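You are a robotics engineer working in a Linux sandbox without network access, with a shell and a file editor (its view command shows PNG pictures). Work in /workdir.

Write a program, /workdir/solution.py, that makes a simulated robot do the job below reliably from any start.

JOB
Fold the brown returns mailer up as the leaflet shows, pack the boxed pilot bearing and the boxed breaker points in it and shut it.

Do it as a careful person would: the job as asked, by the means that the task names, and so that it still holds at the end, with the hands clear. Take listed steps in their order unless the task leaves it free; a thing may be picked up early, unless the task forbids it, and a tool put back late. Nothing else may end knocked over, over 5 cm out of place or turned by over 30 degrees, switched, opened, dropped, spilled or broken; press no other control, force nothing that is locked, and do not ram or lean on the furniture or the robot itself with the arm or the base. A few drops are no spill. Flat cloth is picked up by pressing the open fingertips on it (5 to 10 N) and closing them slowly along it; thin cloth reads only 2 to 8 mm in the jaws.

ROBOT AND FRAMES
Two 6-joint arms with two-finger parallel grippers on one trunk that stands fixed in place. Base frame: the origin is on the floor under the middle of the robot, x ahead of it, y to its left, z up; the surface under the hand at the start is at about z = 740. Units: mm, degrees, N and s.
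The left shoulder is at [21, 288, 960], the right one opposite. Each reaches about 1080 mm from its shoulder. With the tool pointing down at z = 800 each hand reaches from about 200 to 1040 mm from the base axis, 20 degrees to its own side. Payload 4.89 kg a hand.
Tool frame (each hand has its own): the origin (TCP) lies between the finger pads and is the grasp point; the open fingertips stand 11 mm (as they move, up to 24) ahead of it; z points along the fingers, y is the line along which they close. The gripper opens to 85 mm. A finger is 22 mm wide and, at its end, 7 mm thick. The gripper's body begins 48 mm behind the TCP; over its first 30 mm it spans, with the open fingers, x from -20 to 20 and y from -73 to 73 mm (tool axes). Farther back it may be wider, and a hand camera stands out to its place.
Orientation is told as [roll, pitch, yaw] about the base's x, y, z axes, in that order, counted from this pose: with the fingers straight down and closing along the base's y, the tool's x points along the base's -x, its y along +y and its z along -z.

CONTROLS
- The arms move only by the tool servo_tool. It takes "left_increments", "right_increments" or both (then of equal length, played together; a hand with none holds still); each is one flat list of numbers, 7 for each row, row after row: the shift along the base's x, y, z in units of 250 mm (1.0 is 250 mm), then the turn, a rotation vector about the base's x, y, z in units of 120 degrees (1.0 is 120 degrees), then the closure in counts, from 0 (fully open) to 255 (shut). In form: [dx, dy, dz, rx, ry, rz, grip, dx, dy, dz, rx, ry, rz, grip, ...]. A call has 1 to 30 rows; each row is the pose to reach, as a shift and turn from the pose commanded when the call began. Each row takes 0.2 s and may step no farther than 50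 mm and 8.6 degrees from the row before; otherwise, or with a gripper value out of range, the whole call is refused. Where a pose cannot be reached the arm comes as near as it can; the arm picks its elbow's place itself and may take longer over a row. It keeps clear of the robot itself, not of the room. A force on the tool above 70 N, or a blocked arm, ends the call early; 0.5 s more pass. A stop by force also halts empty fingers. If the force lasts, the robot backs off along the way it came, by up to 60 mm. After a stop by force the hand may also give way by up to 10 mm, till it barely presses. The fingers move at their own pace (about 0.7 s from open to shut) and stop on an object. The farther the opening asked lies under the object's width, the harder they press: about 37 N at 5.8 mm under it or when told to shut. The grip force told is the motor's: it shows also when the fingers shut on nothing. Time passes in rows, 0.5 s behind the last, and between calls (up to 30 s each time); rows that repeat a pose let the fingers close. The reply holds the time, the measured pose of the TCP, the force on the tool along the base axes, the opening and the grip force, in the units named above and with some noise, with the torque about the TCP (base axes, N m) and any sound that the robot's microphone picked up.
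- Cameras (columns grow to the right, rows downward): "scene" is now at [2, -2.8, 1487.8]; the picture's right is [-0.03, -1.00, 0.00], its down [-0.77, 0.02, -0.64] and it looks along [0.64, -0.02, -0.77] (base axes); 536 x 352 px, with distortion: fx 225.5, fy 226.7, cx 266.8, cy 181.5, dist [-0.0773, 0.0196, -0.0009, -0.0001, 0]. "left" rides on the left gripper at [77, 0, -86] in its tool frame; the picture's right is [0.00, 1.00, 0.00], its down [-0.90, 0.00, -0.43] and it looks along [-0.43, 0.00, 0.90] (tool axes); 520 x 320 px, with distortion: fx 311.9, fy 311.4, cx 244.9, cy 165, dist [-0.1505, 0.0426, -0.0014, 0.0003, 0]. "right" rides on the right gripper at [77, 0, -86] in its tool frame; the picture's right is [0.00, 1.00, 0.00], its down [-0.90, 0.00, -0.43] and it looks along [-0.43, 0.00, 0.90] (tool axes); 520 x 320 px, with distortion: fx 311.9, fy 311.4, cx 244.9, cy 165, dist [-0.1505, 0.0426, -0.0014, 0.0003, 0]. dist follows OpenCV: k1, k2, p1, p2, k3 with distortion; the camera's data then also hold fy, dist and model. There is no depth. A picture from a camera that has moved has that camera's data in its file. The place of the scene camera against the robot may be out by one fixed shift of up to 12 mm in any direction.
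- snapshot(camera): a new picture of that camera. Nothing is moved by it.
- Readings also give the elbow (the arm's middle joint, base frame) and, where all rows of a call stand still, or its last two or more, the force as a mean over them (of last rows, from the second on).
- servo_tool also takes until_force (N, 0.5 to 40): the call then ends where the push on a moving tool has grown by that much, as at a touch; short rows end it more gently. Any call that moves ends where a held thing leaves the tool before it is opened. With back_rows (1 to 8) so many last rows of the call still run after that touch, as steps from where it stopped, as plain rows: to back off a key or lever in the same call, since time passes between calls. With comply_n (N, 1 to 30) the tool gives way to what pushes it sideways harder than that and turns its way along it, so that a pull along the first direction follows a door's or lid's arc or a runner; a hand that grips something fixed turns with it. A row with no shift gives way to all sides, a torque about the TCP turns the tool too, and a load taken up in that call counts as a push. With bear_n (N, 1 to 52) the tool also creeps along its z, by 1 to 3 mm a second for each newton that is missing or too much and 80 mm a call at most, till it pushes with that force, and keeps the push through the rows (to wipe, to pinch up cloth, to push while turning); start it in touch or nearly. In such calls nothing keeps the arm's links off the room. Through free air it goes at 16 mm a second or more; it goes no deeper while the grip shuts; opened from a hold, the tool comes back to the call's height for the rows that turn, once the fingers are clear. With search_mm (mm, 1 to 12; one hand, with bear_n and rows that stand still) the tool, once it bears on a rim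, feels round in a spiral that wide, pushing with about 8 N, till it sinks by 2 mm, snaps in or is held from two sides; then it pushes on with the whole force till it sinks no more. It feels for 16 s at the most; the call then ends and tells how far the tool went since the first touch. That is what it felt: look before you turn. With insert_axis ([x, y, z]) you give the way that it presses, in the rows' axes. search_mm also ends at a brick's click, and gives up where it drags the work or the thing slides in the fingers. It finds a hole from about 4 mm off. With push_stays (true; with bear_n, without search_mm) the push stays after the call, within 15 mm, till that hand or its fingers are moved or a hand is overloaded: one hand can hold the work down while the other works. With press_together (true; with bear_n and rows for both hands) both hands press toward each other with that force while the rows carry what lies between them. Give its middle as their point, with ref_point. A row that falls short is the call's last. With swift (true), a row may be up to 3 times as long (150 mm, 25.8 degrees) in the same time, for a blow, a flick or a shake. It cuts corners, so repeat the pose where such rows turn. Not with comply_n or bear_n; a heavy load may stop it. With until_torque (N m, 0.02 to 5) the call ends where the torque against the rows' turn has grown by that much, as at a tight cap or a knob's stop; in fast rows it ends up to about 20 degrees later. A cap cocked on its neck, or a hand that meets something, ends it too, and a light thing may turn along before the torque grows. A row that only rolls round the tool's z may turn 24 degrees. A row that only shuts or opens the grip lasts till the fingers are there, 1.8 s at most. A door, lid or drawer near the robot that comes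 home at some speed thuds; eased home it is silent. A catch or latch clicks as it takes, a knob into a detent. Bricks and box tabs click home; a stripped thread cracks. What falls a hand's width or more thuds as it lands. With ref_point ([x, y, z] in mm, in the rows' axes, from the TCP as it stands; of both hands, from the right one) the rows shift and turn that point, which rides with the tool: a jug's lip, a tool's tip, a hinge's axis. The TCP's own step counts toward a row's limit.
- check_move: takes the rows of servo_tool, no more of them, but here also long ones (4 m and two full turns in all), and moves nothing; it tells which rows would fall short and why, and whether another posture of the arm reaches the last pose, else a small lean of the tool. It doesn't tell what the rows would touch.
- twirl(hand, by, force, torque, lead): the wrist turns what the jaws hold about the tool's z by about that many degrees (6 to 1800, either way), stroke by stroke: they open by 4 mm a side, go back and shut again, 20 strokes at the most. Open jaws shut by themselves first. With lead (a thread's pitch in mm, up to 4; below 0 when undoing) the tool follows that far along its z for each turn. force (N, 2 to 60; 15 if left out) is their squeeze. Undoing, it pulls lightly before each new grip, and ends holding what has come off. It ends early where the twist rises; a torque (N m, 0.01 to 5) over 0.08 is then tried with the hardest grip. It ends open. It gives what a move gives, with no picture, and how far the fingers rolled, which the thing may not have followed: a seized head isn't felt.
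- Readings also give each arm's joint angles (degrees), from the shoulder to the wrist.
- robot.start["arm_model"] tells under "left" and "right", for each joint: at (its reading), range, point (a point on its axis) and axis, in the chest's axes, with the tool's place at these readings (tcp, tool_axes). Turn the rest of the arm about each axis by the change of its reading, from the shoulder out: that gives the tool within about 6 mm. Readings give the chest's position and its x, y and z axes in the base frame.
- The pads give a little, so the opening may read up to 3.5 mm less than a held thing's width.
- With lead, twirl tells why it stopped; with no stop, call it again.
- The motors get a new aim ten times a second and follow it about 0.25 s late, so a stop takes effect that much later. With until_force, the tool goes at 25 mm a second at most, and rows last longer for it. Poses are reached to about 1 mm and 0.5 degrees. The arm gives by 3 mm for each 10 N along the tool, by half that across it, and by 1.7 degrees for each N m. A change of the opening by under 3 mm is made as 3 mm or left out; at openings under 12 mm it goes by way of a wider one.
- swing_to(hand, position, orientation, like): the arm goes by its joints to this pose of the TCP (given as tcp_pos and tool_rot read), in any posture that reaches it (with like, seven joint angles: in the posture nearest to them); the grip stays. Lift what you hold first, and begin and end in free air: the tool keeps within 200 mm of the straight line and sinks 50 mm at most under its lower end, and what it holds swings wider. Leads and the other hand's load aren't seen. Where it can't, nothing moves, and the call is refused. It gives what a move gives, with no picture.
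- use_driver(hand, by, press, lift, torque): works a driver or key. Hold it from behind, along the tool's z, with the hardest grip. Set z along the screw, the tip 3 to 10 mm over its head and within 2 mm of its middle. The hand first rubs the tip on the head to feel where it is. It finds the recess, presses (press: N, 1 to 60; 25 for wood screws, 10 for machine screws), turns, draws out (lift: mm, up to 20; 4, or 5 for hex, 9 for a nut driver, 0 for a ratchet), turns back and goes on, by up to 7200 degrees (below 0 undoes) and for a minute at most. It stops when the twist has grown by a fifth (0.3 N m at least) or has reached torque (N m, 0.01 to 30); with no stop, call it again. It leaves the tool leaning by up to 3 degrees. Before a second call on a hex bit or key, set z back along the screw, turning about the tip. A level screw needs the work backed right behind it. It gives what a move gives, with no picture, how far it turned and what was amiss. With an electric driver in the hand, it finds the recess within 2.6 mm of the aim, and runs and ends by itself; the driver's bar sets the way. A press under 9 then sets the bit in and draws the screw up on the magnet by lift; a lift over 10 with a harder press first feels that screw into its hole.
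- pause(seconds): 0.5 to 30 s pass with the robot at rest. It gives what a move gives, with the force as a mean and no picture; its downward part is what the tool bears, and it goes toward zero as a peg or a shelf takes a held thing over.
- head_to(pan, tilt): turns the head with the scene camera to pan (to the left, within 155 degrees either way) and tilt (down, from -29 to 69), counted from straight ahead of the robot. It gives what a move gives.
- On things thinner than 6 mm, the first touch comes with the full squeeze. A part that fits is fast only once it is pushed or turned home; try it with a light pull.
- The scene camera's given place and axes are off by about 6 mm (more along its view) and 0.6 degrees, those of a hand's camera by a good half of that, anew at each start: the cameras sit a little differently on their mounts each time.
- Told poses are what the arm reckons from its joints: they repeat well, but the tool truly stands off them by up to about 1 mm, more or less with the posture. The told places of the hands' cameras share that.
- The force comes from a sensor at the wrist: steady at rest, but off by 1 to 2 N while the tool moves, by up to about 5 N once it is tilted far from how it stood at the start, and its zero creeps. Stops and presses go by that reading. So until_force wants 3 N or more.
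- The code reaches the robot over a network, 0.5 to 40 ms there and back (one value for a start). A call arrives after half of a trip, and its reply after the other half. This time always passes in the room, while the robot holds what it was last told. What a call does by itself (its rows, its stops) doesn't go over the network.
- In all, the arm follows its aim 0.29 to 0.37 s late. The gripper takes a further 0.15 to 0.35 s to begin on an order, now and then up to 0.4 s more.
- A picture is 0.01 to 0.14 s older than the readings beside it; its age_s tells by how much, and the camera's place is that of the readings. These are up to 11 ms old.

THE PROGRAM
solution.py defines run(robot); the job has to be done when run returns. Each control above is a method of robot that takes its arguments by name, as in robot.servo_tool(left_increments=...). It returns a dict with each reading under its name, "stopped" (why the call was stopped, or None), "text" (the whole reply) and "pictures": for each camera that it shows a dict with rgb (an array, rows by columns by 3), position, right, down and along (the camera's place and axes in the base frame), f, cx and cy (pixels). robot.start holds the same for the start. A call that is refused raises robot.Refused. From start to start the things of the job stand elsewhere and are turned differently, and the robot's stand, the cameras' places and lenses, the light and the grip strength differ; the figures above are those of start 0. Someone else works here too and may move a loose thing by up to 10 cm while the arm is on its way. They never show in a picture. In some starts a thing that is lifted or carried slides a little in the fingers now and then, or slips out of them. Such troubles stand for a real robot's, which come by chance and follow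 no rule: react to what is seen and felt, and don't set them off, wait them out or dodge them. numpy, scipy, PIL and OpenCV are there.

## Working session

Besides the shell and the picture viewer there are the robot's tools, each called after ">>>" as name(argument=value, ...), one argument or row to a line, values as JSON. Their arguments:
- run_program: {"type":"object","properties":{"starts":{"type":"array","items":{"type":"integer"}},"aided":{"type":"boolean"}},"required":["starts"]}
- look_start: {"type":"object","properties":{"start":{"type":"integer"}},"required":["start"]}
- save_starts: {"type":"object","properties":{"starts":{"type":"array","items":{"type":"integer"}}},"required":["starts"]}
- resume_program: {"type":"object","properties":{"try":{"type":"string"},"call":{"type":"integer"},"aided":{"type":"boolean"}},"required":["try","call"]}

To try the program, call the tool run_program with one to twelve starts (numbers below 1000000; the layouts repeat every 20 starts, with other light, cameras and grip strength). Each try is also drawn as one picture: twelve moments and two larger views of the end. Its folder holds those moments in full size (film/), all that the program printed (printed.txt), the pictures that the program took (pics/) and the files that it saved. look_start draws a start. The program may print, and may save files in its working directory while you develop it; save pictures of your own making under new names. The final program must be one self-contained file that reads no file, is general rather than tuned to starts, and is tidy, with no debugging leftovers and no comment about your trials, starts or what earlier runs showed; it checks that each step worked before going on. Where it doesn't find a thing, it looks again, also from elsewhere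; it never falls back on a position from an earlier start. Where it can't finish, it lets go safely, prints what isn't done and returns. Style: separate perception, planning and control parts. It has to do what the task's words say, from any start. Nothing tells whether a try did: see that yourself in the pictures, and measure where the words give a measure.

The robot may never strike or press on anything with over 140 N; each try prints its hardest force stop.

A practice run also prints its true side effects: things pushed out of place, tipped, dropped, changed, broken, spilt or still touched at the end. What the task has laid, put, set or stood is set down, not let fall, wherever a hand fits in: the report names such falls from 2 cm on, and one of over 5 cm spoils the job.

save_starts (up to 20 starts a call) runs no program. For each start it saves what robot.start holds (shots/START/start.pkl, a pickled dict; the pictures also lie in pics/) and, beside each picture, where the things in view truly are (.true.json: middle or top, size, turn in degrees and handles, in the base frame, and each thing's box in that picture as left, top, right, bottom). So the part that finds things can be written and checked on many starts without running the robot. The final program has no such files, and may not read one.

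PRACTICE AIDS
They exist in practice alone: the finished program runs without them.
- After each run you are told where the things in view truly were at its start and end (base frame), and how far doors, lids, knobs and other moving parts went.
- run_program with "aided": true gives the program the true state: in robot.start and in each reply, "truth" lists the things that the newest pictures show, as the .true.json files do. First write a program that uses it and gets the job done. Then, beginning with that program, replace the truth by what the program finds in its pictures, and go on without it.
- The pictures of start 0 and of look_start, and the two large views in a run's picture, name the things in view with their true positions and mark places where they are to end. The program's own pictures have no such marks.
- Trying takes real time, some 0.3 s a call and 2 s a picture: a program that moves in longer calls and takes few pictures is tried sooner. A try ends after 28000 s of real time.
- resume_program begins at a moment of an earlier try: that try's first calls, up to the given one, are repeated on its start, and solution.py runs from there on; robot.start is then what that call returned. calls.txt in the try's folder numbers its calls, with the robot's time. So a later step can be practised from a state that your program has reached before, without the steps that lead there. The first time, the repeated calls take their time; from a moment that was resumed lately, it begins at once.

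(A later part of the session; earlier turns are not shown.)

```bash
cd /workdir && sed -n 288,372p src/e_job.py; grep -n -A32 -E "^def (edge_lift|edge_pose|pin_pose)" src/c_plan.py | head -130
```

```text
        raise Trouble("the mailer does not come straight")

    # ---- folding -----------------------------------------------------------------------

    def lift_edge(self, hand, lift, push):
        """Press a pad against a flat flap's edge with `push` newtons, and raise the flap by it."""
        hands, deeper = self.hands, 0.0
        hands.go(hand, lift.beside.moved(20 * EZ))
        hands.go(hand, lift.beside, step=8, settle=2)
        idle = hands.force(hand)
        hands.go(hand, lift.bite, step=5, settle=2)
        for _ in range(3):
            missing = push - (hands.force(hand) - idle) @ lift.outward
            st(self, 'bite %.1f' % missing)  # dev
            if -2.5 < missing < 0.5:
                break
            deeper = np.clip(deeper + missing / EDGE_STIFFNESS, -4.0, 7.0)
            hands.go(hand, lift.bite.moved(-deeper * lift.outward), step=5, settle=2)
        expect(missing < push / 2, "the pad found no hold on the edge")
        hands.go(hand, *[pose.moved(-deeper * lift.outward) for pose in lift.lift], step=9)
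        st(self, 'lifted')  # dev
        hands.go(hand, *[pose.moved(-deeper * lift.outward) for pose in lift.release], step=12)

    def raise_front(self):
        hands = self.hands

        def plan():
            return edge_lift(self.mailer, "front", WALL, 30, 1, 80, 8)

        self.straighten()
        aimed = self.mailer
        pin = pin_pose(aimed, "left", (5, 20))
        hands.move({"left": [pin.moved(60 * EZ), pin.moved(8 * EZ)], "right": [plan().beside.moved(110 * EZ)]})
        hands.go("left", pin.moved(-15 * EZ), step=8, settle=2)
        self.look("right", shapes=self.sprung("front", 60))
        expect(self.mailer.frame.near(aimed.frame, 12, 5), "the mailer was moved")
        if self.mailer.angle("front") < 25:
            self.lift_edge("right", plan(), 13.0 + 1.5 * self.failures)
            self.note({"front": 35})
            hands.go("right", hands.pose["right"].backed(8))
        self.grip_front("right", 48)
        hands.go("left", pin.moved(30 * EZ), pin.backed(130))
        self.bend_front(80)

    def raise_back(self):
        """Raise the back wall by its ear, and fold it so far over that it springs back to upright."""
        hands, ear = self.hands, "left back ear"
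        if "back" in self.springy:
            self.let_go()
            self.watch("left", "right", shapes=self.sprung("back", 95))
        if self.mailer.angle("back") < 30:
            self.lift_back()
        else:
            grip = back_ear_grip(self.mailer, "left", self.mailer.angle("back"), self.mailer.angle(ear), 30)
            hands.go("left", grip.backed(60).moved(vec(0, 40, 60)), grip.backed(50))
            hands.enter("left", grip)
            hands.jaws(SHUT, "left")
            expect(self.gripping("left"), "the back ear was missed")
        mailer = self.mailer
        hands.go("left", *[overfold_grip(mailer, "left", a) for a in sweep(mailer.angle("back"), 140, 5)])
        hands.go("left", *[overfold_grip(mailer, "left", a) for a in sweep(140, 164, 2)])
        hands.wait(8)
        st(self, 'over')  # dev
        hands.go("left", *[overfold_grip(mailer, "left", a) for a in sweep(164, 96, 5)])
        hands.jaws(30, "left")
        hands.go("left", hands.pose["left"].backed(60), hands.pose["left"].backed(60).moved(vec(0, 40, 110)))
        self.note({"back": 93, "front": 37, ear: -8, "right back ear": -28, "lid": 0})
        self.watch("left", "right")
        expect(self.mailer.angle("back") > 88, "the back wall leans backward")

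    def lift_back(self):
        """Lift the left back ear off the table, grip it and raise the back wall by it."""
        hands, ear = self.hands, "left back ear"

        def plan():
            return edge_lift(self.mailer, ear, EAR, -25, 1, 75, 9)

        self.hold("right", 80)
        self.carry(stations(self.table)[1])
        hands.go("left", plan().beside.moved(110 * EZ), settle=1)
        self.look("left", shapes=self.sprung(ear, 60))
        if self.mailer.angle(ear) < 25:
            self.lift_edge("left", plan(), 9.5 + 1.5 * self.failures)
            self.note({ear: 35})
        mailer = self.mailer
113:def edge_pose(mailer, name, point, angle, camera_side):
114-    """The far pad of the open jaws against the edge of a flap that is raised by `angle`."""
115-    outward, along, up = mailer.folded({name: 0.0}).panel(name).axes.T
116-    lean = 4.0 + 0.5 * angle
117-    axes = tool_axes(-up * cosd(lean) - outward * sind(lean), camera_side * along)
118-    far = np.sign(axes[:, 1] @ outward) * LIFT_OPENING / 2
119-    return tip_pose(mailer.folded({name: angle}).panel(name).at(*point, -CARD / 2), axes, LIFT_OPENING, y=far)
120-
121-
122-@dataclass(frozen=True)
123-class EdgeLift:
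124-    """Raising a flat flap by the friction of one pad on its edge."""
125-
126-    outward: np.ndarray
127-    beside: Pose
128-    bite: Pose
129-    lift: list
130-    release: list
131-
132-
133:def edge_lift(mailer, name, length, along, camera_side, top, bite):
134-    def pose(radius, angle):
135-        return edge_pose(mailer, name, (radius, along), angle, camera_side)
136-
137-    rest = rest_angle(top)
138-    return EdgeLift(
139-        outward=mailer.folded({name: 0.0}).panel(name).axes[:, 0],
140-        beside=pose(length + 9, 0).moved(-1.0 * EZ),
141-        bite=pose(length - bite, 0).moved(-0.5 * EZ),
142-        lift=[pose(length - bite, angle) for angle in sweep(0, top, 5)],
143-        release=[pose(length - bite * ramp(a, rest, top), a) for a in sweep(top, rest, 8)] + [pose(length + 8, rest)],
144-    )
145-
146-
147:def pin_pose(mailer, hand, point):
148-    """Open fingers on the flat card, one behind the other, the hand leaning to its own side."""
149-    away = SIDES[hand] * mailer.frame.axes[:, 1]
150-    axes = tool_axes(-EZ * cosd(22) - away * sind(22), away)
151-    return tip_pose(mailer.frame.at(*point, CARD), axes, 85.0, x=PAD_HALF)
152-
153-
154-def front_grip(mailer, hand, angle, opening=SHUT, slant=25.0):
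155-    s = SIDES[hand]
156-    return grip_pose(mailer.folded({"front": angle}).panel("front"), (36, -s * 32), -s * slant, opening, -s)
157-
158-
159-def back_ear_grip(mailer, hand, wall, ear, opening=SHUT):
160-    s = SIDES[hand]
161-    panel = mailer.folded({"back": wall, hand + " back ear": ear}).panel(hand + " back ear")
162-    return grip_pose(panel, (22, -s * 32), -s * 52, opening, s)
163-
164-
165-def overfold_grip(mailer, hand, wall):
166-    """The ear grip while the back wall is folded past upright; near the floor the ear bends backward."""
167-    bend = np.interp(wall, (135, 143.5, 148.5, 155, 160, 170), (0, 13, 24, 34, 41, 56))
168-    return back_ear_grip(mailer, hand, wall, -bend)
169-
170-
171-def side_axes(mailer, side, lean, swing=0.0):
172-    """The hand leaning out to one side and swung toward the lid, its camera toward the front."""
173-    forward, left, up = mailer.frame.axes.T
174-    away = SIDES[side] * left * cosd(swing) + forward * sind(swing)
175-    return tool_axes(-up * cosd(lean) - away * sind(lean), -forward)
176-
177-
178-def touch_pose(point, normal, axes):
179-    """The shut fingertips, in line with `point`, just touching a face that looks along `normal`."""
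```

```bash
cd /workdir && ls; ls dev; ls -d */088* */*088* 2>/dev/null | head
```

```text
dev
pics
runs
shots
solution.py
src
start0
brief.sh
build.py
c1.py
c2.py
c3.py
c4.py
c5.py
calib.py
cands.py
col.py
devlib.py
dry.py
e1.py
e2.py
e3.py
e4.py
e5.py
e6.py
e7.py
e8.py
ed.py
ends.py
final_060.py
final_079.py
final_083.py
final_087.py
gen_drag.py
lib0.py
lib1.py
model.py
moves.py
p0.py
parts.py
parts2.py
refine.py
relook.py
show.py
src_060
src_070
src_071
src_079
src_083
src_087
src_ctx4
t1.py
t2.py
t3.py
tints.py
tints2.py
unused.py
vis.py
x1.py
x2.py
x3.py
x_catch.py
x_drag.py
x_drop.py
x_f.py
x_fault.py
runs/088_start247
runs/088_start247
```

```bash
cd /workdir; ls runs/088_start247 runs/088_start247/*; cat runs/088_start247/printed.txt | cut -c1-260
```

```text
runs/088_start247/calls.txt
runs/088_start247/film.png
runs/088_start247/log.txt
runs/088_start247/printed.txt
runs/088_start247/seen01.pkl
runs/088_start247/seen02.pkl
runs/088_start247/seen03.pkl
runs/088_start247/seen04.pkl
runs/088_start247/seen05.pkl
runs/088_start247/seen06.pkl
runs/088_start247/seen07.pkl
runs/088_start247/seen08.pkl
runs/088_start247/solution.py
runs/088_start247/state00.pkl
runs/088_start247/state01.pkl
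runs/088_start247/state02.pkl

runs/088_start247:
calls.txt
film
film.png
log.txt
pics
printed.txt
seen01.pkl
seen02.pkl
seen03.pkl
seen04.pkl
seen05.pkl
seen06.pkl
seen07.pkl
seen08.pkl
solution.py
state00.pkl
state01.pkl
state02.pkl

runs/088_start247/film:
00_0s.png
01_8s.png
02_21s.png
03_33s.png
04_36s.png
05_42s.png
06_59s.png
07_71s.png
08_80s.png
09_86s.png
10_105s.png
11_112s.png

runs/088_start247/pics:
000_left.json
000_left.png
000_right.json
000_right.png
000_scene.json
000_scene.png
001_scene.json
001_scene.png
003_left.json
003_left.png
004_right.json
004_right.png
007_left.json
007_left.png
008_right.json
008_right.png
009_scene.json
009_scene.png
012_right.json
012_right.png
014_right.json
014_right.png
024_right.json
024_right.png
027_scene.json
027_scene.png
028_left.json
028_left.png
029_right.json
029_right.png
032_scene.json
032_scene.png
033_left.json
033_left.png
034_right.json
034_right.png
039_scene.json
039_scene.png
040_left.json
040_left.png
041_right.json
041_right.png
044_scene.json
044_scene.png
045_right.json
045_right.png
068_scene.json
068_scene.png
069_left.json
069_left.png
070_right.json
070_right.png
072_scene.json
072_scene.png
073_left.json
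073_left.png
074_right.json
074_right.png
077_scene.json
077_scene.png
078_right.json
078_right.png
Could not raise the front wall: the front wall was missed
The mailer is folded, packed and shut.
```

```bash
cd /workdir && cat runs/087_start247/printed.txt | cut -c1-220; sed -n 1,90p runs/087_start247/calls.txt | cut -c1-200
```

```text
Could not raise the front wall: the front wall was missed
Could not raise the front wall: the front wall was missed
Could not raise the front wall: the front wall was missed
The mailer is folded, packed and shut.
1 0.1 s snapshot
2 4.6 s servo_tool
3 4.6 s snapshot
4 4.6 s snapshot
5 8.1 s servo_tool
6 8.1 s snapshot
7 8.1 s snapshot
8 8.2 s snapshot
9 15.0 s servo_tool
10 15.0 s snapshot
11 16.6 s servo_tool
12 16.6 s snapshot
13 18.7 s servo_tool
14 20.9 s servo_tool
15 22.4 s servo_tool
16 23.8 s servo_tool
17 25.6 s servo_tool
18 26.8 s servo_tool
19 28.3 s servo_tool
20 28.3 s snapshot
21 33.5 s servo_tool
22 33.5 s snapshot
23 33.6 s snapshot
24 33.6 s snapshot
25 34.9 s servo_tool
26 36.2 s servo_tool
27 36.2 s snapshot
28 36.2 s snapshot
29 36.3 s snapshot
30 40.5 s servo_tool
31 41.3 s servo_tool
32 42.5 s servo_tool
33 42.5 s snapshot
34 42.6 s snapshot
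35 42.6 s snapshot
36 44.5 s servo_tool
37 46.1 s servo_tool
38 46.1 s snapshot
39 46.2 s snapshot
40 48.0 s servo_tool
41 49.7 s servo_tool
42 51.5 s servo_tool
43 52.7 s servo_tool
44 53.9 s servo_tool
45 55.2 s servo_tool
46 59.9 s servo_tool
47 61.9 s servo_tool
48 62.7 s servo_tool
49 65.0 s servo_tool
50 67.2 s servo_tool
51 68.8 s servo_tool
52 70.3 s servo_tool
53 72.0 s servo_tool
54 74.0 s servo_tool
55 75.7 s servo_tool
56 77.5 s servo_tool
57 79.3 s servo_tool
58 81.6 s servo_tool
59 81.6 s snapshot
60 81.6 s snapshot
61 81.7 s snapshot
62 83.8 s servo_tool
63 83.8 s snapshot
64 83.8 s snapshot
65 83.9 s snapshot
66 85.8 s servo_tool
67 87.4 s servo_tool
68 87.4 s snapshot
69 87.5 s snapshot
70 89.6 s servo_tool
71 91.2 s servo_tool
72 93.0 s servo_tool
73 94.3 s servo_tool
74 95.5 s servo_tool
75 96.7 s servo_tool
76 101.4 s servo_tool
77 103.5 s servo_tool
78 104.3 s servo_tool
79 105.9 s servo_tool
80 108.3 s servo_tool
81 110.2 s servo_tool
82 111.7 s servo_tool
83 113.3 s servo_tool
84 115.4 s servo_tool
85 117.0 s servo_tool
86 119.2 s servo_tool
87 121.1 s servo_tool
88 123.3 s servo_tool
89 123.3 s snapshot
90 123.4 s snapshot
```

```bash
cd /workdir && cut -c1-330 runs/088_start247/log.txt | grep -v "^      " | sed -n 1,90p; cat dev/devlib.py | head -120
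```

```text
== 0 find the mailer and the parts (call 0)
  mvlr      t5 L[0,1,0] w85.0 R[0,0,0] w85.0 | 607 46 741 y12 t0
  mvlr      t8 L[0,0,0] w85.0 R[-1,1,0] w85.0 | 607 46 741 y12 t0
  seen1 t0 606 47 y11.1 err -0.6 +0.7 -0.9
  blue by scene 669 317 y36  err +4.4 -0.0 -2
  yellow by scene 632 -295 y118  err -3.0 -3.2 +0
== 1 make room (call 8)
  mvr       t15 L[1,0,0] w85.0 R[-1,1,0] w85.0 | 607 46 741 y12 t0
  yellow by right 635 -291 y117  err +0.2 +0.8 -1
  mvr       t16 L[0,0,0] w85.0 R[0,0,0] w65.9 | 607 46 741 y12 t0
  yellow by right 635 -291 y118  err +0.3 +1.0 -0
  mvr       t19 L[1,0,0] w85.0 R[-1,0,0] w65.9 | 607 46 741 y12 t0
  mvr       t21 L[0,0,0] w85.0 R[-1,0,0] w35.9 | 607 46 741 y12 t0
  picked    t21 L[0,0,0] w85.0 R[-1,0,0] w35.9 | 607 46 741 y12 t0
  mvr       t22 L[1,1,0] w85.0 R[-2,1,-1] w35.9 | 607 46 741 y12 t0
  mvr       t24 L[0,1,0] w85.0 R[0,0,0] w35.9 | 607 46 741 y12 t0
  down      t24 L[0,1,0] w85.0 R[0,0,0] w35.9 | 607 46 741 y12 t0
  mvr       t26 L[1,0,0] w85.0 R[0,1,0] w51.5 | 607 46 741 y12 t0
  mvr       t27 L[1,0,0] w85.0 R[-1,1,0] w51.5 | 607 46 741 y12 t0
  mvr       t28 L[0,0,0] w85.0 R[-1,0,0] w51.5 | 607 46 741 y12 t0
  yellow by right 680 -304 y117  err +0.3 +0.9 -0
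== 2 raise the front wall (call 20)
  mvlr      t33 L[0,1,0] w0.0 R[0,0,0] w0.0 | 607 46 741 y12 t0
  seen2 t0 607 46 y10.8 err -0.0 +0.4 -1.2
  mvlr      t35 L[-1,1,1] w0.0 R[-1,0,0] w0.0 | 607 46 741 y12 t0
  mvlr      t36 L[-2,1,9] w0.0 R[-1,0,7] w0.0 | 607 46 741 y12 t0
  pressed   t36 L[-2,1,9] w0.0 R[-1,0,7] w0.0 | 607 46 741 y12 t0
  seen3 t0 607 46 y10.7 err -0.0 +0.5 -1.3
  mvlr      t40 L[0,3,9] w0.0 R[-1,5,9] w0.0 | 612 3 741 y2 t0
  dragged   t40 L[0,3,9] w0.0 R[-1,5,9] w0.0 | 612 3 741 y2 t0
  mvlr      t41 L[0,0,0] w0.0 R[0,0,0] w0.0 | 612 3 741 y2 t0
  mvlr      t42 L[0,0,0] w0.0 R[-1,1,0] w0.0 | 612 3 741 y2 t0
  seen4 t0 612 3 y1.2 err +0.1 +0.2 -0.8
  mvlr      t44 L[0,0,1] w85.0 R[0,0,0] w59.7 | 612 3 741 y2 t0
  mvl       t46 L[-6,2,32] w85.4 R[0,1,0] w59.7 | 612 3 741 y2 t0
  seen5 t0 610 1 y1.6 err -2.1 -1.7 -0.4
  mvr       t48 L[-6,1,32] w85.4 R[-1,1,0] w59.7 | 612 3 741 y2 t0
  mvr       t50 L[-6,2,32] w85.4 R[0,0,3] w59.7 | 612 3 741 y2 t0
  mvr       t52 L[-3,1,31] w85.4 R[-9,-1,2] w60.8 | 612 3 741 y2 t0
  bite 4.3  t52 L[-3,1,31] w85.4 R[-9,-1,2] w60.8 | 612 3 741 y2 t0
  mvr       t53 L[-2,1,30] w86.2 R[-12,-2,2] w61.2 | 614 3 741 y3 t0
  bite 1.5  t53 L[-2,1,30] w86.2 R[-12,-2,2] w61.2 | 614 3 741 y3 t0
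  mvr       t54 L[-1,2,30] w86.2 R[-14,-4,3] w61.6 | 615 3 741 y3 t0
  bite -0.3 t54 L[-1,2,30] w86.2 R[-14,-4,3] w61.6 | 615 3 741 y3 t0
  mvr       t59 L[0,2,31] w86.2 R[-1,0,1] w59.7 | 616 3 741 y3 t0
  lifted    t59 L[0,2,31] w86.2 R[-1,0,1] w59.7 | 616 3 741 y3 t0
  mvr       t61 L[0,2,31] w86.2 R[0,1,0] w59.7 | 616 3 741 y3 t0
  mvr       t62 L[-1,2,30] w86.2 R[-1,0,0] w59.7 | 616 3 741 y3 t0
  mvr       t63 L[-1,2,31] w86.2 R[-2,0,0] w49.5 | 616 3 741 y3 t0
  mvr       t66 L[-1,2,31] w86.2 R[-2,2,0] w49.5 | 616 3 741 y3 t0
  mvr       t67 L[-1,2,31] w86.2 R[-2,1,0] w0.0 | 616 3 741 y3 t0
PRINT Could not raise the front wall: the front wall was missed
  TROUBLE the front wall was missed t67 L[-1,2,31] w86.2 R[-2,1,0] w0.0 | 616 3 741 y3 t0
  mvl       t69 L[1,0,0] w85.0 R[-2,1,0] w0.0 | 615 5 742 y3 t0
  mvl       t71 L[1,0,0] w85.0 R[-2,1,0] w0.0 | 615 5 742 y3 t0
  mvl       t73 L[0,1,0] w85.0 R[0,1,0] w0.0 | 615 5 742 y3 t0
  mvr       t76 L[0,1,0] w85.0 R[0,1,0] w14.0 | 615 5 742 y3 t0
  mvr       t78 L[0,0,0] w85.0 R[-1,1,0] w14.0 | 615 5 742 y3 t0
  mvr       t80 L[1,0,0] w85.0 R[-1,1,0] w84.6 | 615 5 742 y3 t0
  seen6 t0 615 5 y2.3 err -0.2 -0.2 -0.7 front=0/0
  mvlr      t82 L[0,0,0] w0.0 R[-1,1,0] w0.0 | 615 5 742 y3 t0
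  seen7 t0 615 5 y2.1 err +0.2 +0.5 -0.9 front=0/0
  mvlr      t84 L[0,1,1] w85.0 R[-1,1,0] w59.7 | 615 5 742 y3 t0
  mvl       t86 L[-7,2,32] w85.4 R[-1,1,-1] w59.7 | 615 5 741 y3 t0
  seen8 t0 613 4 y2.4 err -2.3 -1.4 -0.6 front=0/0
  mvr       t88 L[-6,2,33] w85.4 R[0,0,1] w59.7 | 615 5 741 y3 t0
  mvr       t90 L[-6,2,32] w85.4 R[0,0,2] w59.7 | 615 5 741 y3 t0
  mvr       t92 L[-4,1,31] w85.4 R[-10,0,2] w60.8 | 616 5 741 y3 t0
  bite 4.1  t92 L[-4,1,31] w85.4 R[-10,0,2] w60.8 | 616 5 741 y3 t0
  mvr       t93 L[-2,2,31] w86.2 R[-13,-4,3] w61.2 | 618 6 741 y4 t0
  bite 1.0  t93 L[-2,2,31] w86.2 R[-13,-4,3] w61.2 | 618 6 741 y4 t0
  mvr       t94 L[-1,2,31] w86.2 R[-13,-4,3] w61.2 | 618 6 741 y4 t0
  bite 1.2  t94 L[-1,2,31] w86.2 R[-13,-4,3] w61.2 | 618 6 741 y4 t0
  mvr       t95 L[-1,2,31] w86.2 R[-14,-1,3] w61.6 | 618 6 741 y4 t0
  mvr       t99 L[6,1,28] w86.2 R[-13,1,-3] w61.2 front=69 | 620 6 741 y4 t0
  lifted    t99 L[6,1,28] w86.2 R[-13,1,-3] w61.2 | 620 6 741 y4 t0
  mvr       t101 L[0,2,30] w86.2 R[0,0,0] w59.7 front=33 | 620 6 741 y4 t0
  mvr       t102 L[0,2,30] w86.2 R[-1,1,0] w59.7 | 620 6 741 y4 t0
  mvr       t104 L[-1,2,30] w86.2 R[0,1,0] w49.5 | 620 6 741 y4 t0
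  mvr       t107 L[0,2,30] w86.2 R[-2,0,1] w49.5 | 620 6 741 y4 t0
  mvr       t109 L[-1,2,30] w86.2 R[3,2,4] w3.1 front=46 | 620 6 741 y4 t0
  holding   t109 L[-1,2,30] w86.2 R[3,2,4] w3.1 | 620 6 741 y4 t0
  mvl       t110 L[0,0,0] w85.0 R[1,1,5] w3.1 | 619 5 742 y4 t0
  mvr       t112 L[0,0,0] w85.0 R[2,4,8] w3.1 front=77 | 619 5 741 y3 t0
PRINT The mailer is folded, packed and shut.
import pickle, base64
def log(*a):
    with open('log.txt', 'a') as f: f.write(' '.join(map(str, a)) + '\n')
TN = {'inner wall': 'inner', 'wall top': 'top', 'outer wall': 'outer', 'lid wing': 'wing', 'front wall': 'front', 'back wall': 'back', 'tuck flap': 'tuck', 'brown returns mailer ': ''}
TRUE = {}; SHOWN = {}; RESUME = None; STOP = 99; CALLS = [0]; NOW = {}; SHOT = []
def absorb(r):
    NOW.clear(); NOW['t'] = r.get('time_s', 0)
    for t in r.get('truth') or []:
        n = t['name']
        if 'now' in t:
            for a, b in TN.items(): n = n.replace(a, b)
            TRUE[n] = t['now']
        elif 'centre' in t: TRUE['@' + n] = t
class Counted:
    def __init__(s, r): s.r = r; s.start = r.start; s.Refused = r.Refused; absorb(r.start)
    def __getattr__(s, k):
        def call(**a):
            CALLS[0] += 1; out = getattr(s.r, k)(**a); absorb(out)
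            if k == 'snapshot': SHOT.append((a['camera'], out))
            return out
        return call
def sh(n): return n.replace('left ', 'L').replace('right ', 'R').replace('front ear', 'fe').replace('back ear', 'be')
def st(J, tag):
    L = J.hands.reading; t = TRUE.get('@brown returns mailer')
    ch = {k: v for k, v in sorted(TRUE.items()) if k[0] != '@' and abs(v - SHOWN.get(k, 0)) >= 2.5}; SHOWN.update(ch)
    f = lambda h: '%s%s w%.1f' % (h[0].upper(), str(np.round(L[h + '_wrist_force']).astype(int).tolist()).replace(' ', ''), L[h + '_grip_width'])
    log('  %-9s t%.0f' % (tag, L['time_s']), f('left'), f('right'), *['%s=%.0f' % (sh(k), v) for k, v in ch.items()], '| %.0f %.0f %.0f y%.0f t%.0f' % (*t['centre'], t['yaw'] + 90, t['tilt']) if t else '')
def seen(J, pictures):
    m = J.mailer; t = TRUE.get('@brown returns mailer'); f = m.frame; SEEN = globals().setdefault('SEEN', [0]); SEEN[0] += 1
    e = 'err %+.1f %+.1f %+.1f' % (*(f.origin - t['centre'])[:2], wrap(f.yaw - t['yaw'] - 90)) if t else ''
    log('  seen%d t%.0f %.0f %.0f y%.1f' % (SEEN[0], NOW['t'], *f.origin[:2], f.yaw), e, *['%s=%.0f/%.0f' % (sh(k), m.angle(k), TRUE.get(k, 0)) for k in sorted(J.springy)])
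    pickle.dump({'mailer': (f.origin, f.yaw, m.angles), 'springy': J.springy, 'mounts': J.eyes.mounts, 'tint': J.eyes.table_tints, 'true': TRUE, 'shots': [(c, r['pictures'][c]) for c, r in SHOT[-len(pictures):]], 'tools': {h: flat(J.hands.measured(h)) for h in SIDES}}, open('seen%02d.pkl' % SEEN[0], 'wb'))
def seen_part(part, box, picture):
    t = TRUE.get('@' + part.name); f = box.frame
    log('  %s by %s %.0f %.0f y%.0f' % (part.colour, picture.camera, *f.origin[:2], f.yaw), box.size if box.size != part.stances[0] else '', 'err %+.1f %+.1f %+.0f' % (*(f.origin - t['centre'])[:2], wrap(f.yaw - t['yaw'], 90 if part is BEARING else 180)) if t else '')
def flat(o):
    if hasattr(o, '__dataclass_fields__'): return ('@', type(o).__name__, {k: flat(getattr(o, k)) for k in o.__dataclass_fields__})
    if isinstance(o, dict): return ('@', 'dict', [(flat(k), flat(v)) for k, v in o.items()])
    return o
def full(o):
    if isinstance(o, tuple) and len(o) == 3 and isinstance(o[0], str) and o[0] == '@':
        if o[1] == 'dict': return {full(k): full(v) for k, v in o[2]}
        o = globals()[o[1]](**{k: full(v) for k, v in o[2].items()})
        return next(p for p in PARTS if p == o) if isinstance(o, Part) else o
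    return o
def checkpoint(J, index, name):
    if RESUME:
        S = pickle.loads(base64.b64decode(RESUME))
        if index < S['index']: return True
        if index == S['index']:
            vars(J).update(full(S['job'])); J.hands.pose = full(S['pose']); J.hands.aim = dict(J.hands.pose); J.eyes.mounts.update(S['mounts']); J.eyes.table_tints = S['tint']; J.eyes.table = J.table; CALLS[0] = S['calls']
    if index >= STOP: return True
    log('== %d %s (call %d)' % (index, name, CALLS[0]))
    pickle.dump({'index': index, 'calls': CALLS[0], 'job': flat({k: v for k, v in vars(J).items() if k not in ('hands', 'eyes')}), 'pose': flat(J.hands.pose), 'mounts': J.eyes.mounts, 'tint': J.eyes.table_tints}, open('state%02d.pkl' % index, 'wb'))
def heard(r):
    if r.get('heard'): log('  ** t=%.1f' % r['time_s'], r['heard'])

def _pr(*a): log('PRINT', *a); __import__('builtins').print(*a)
print = _pr
def lag(H):
    for h in SIDES:
        m = H.measured(h); d = np.linalg.norm(m.position - H.aim[h].position); a = np.linalg.norm(rotation_between(m, H.aim[h]))
        if np.linalg.norm(H.force(h)) < 4 and (d > 2.5 or a > 1.5): log('  lag', h, 't%.0f %.1f mm %.1f deg' % (H.reading['time_s'], d, a))
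```

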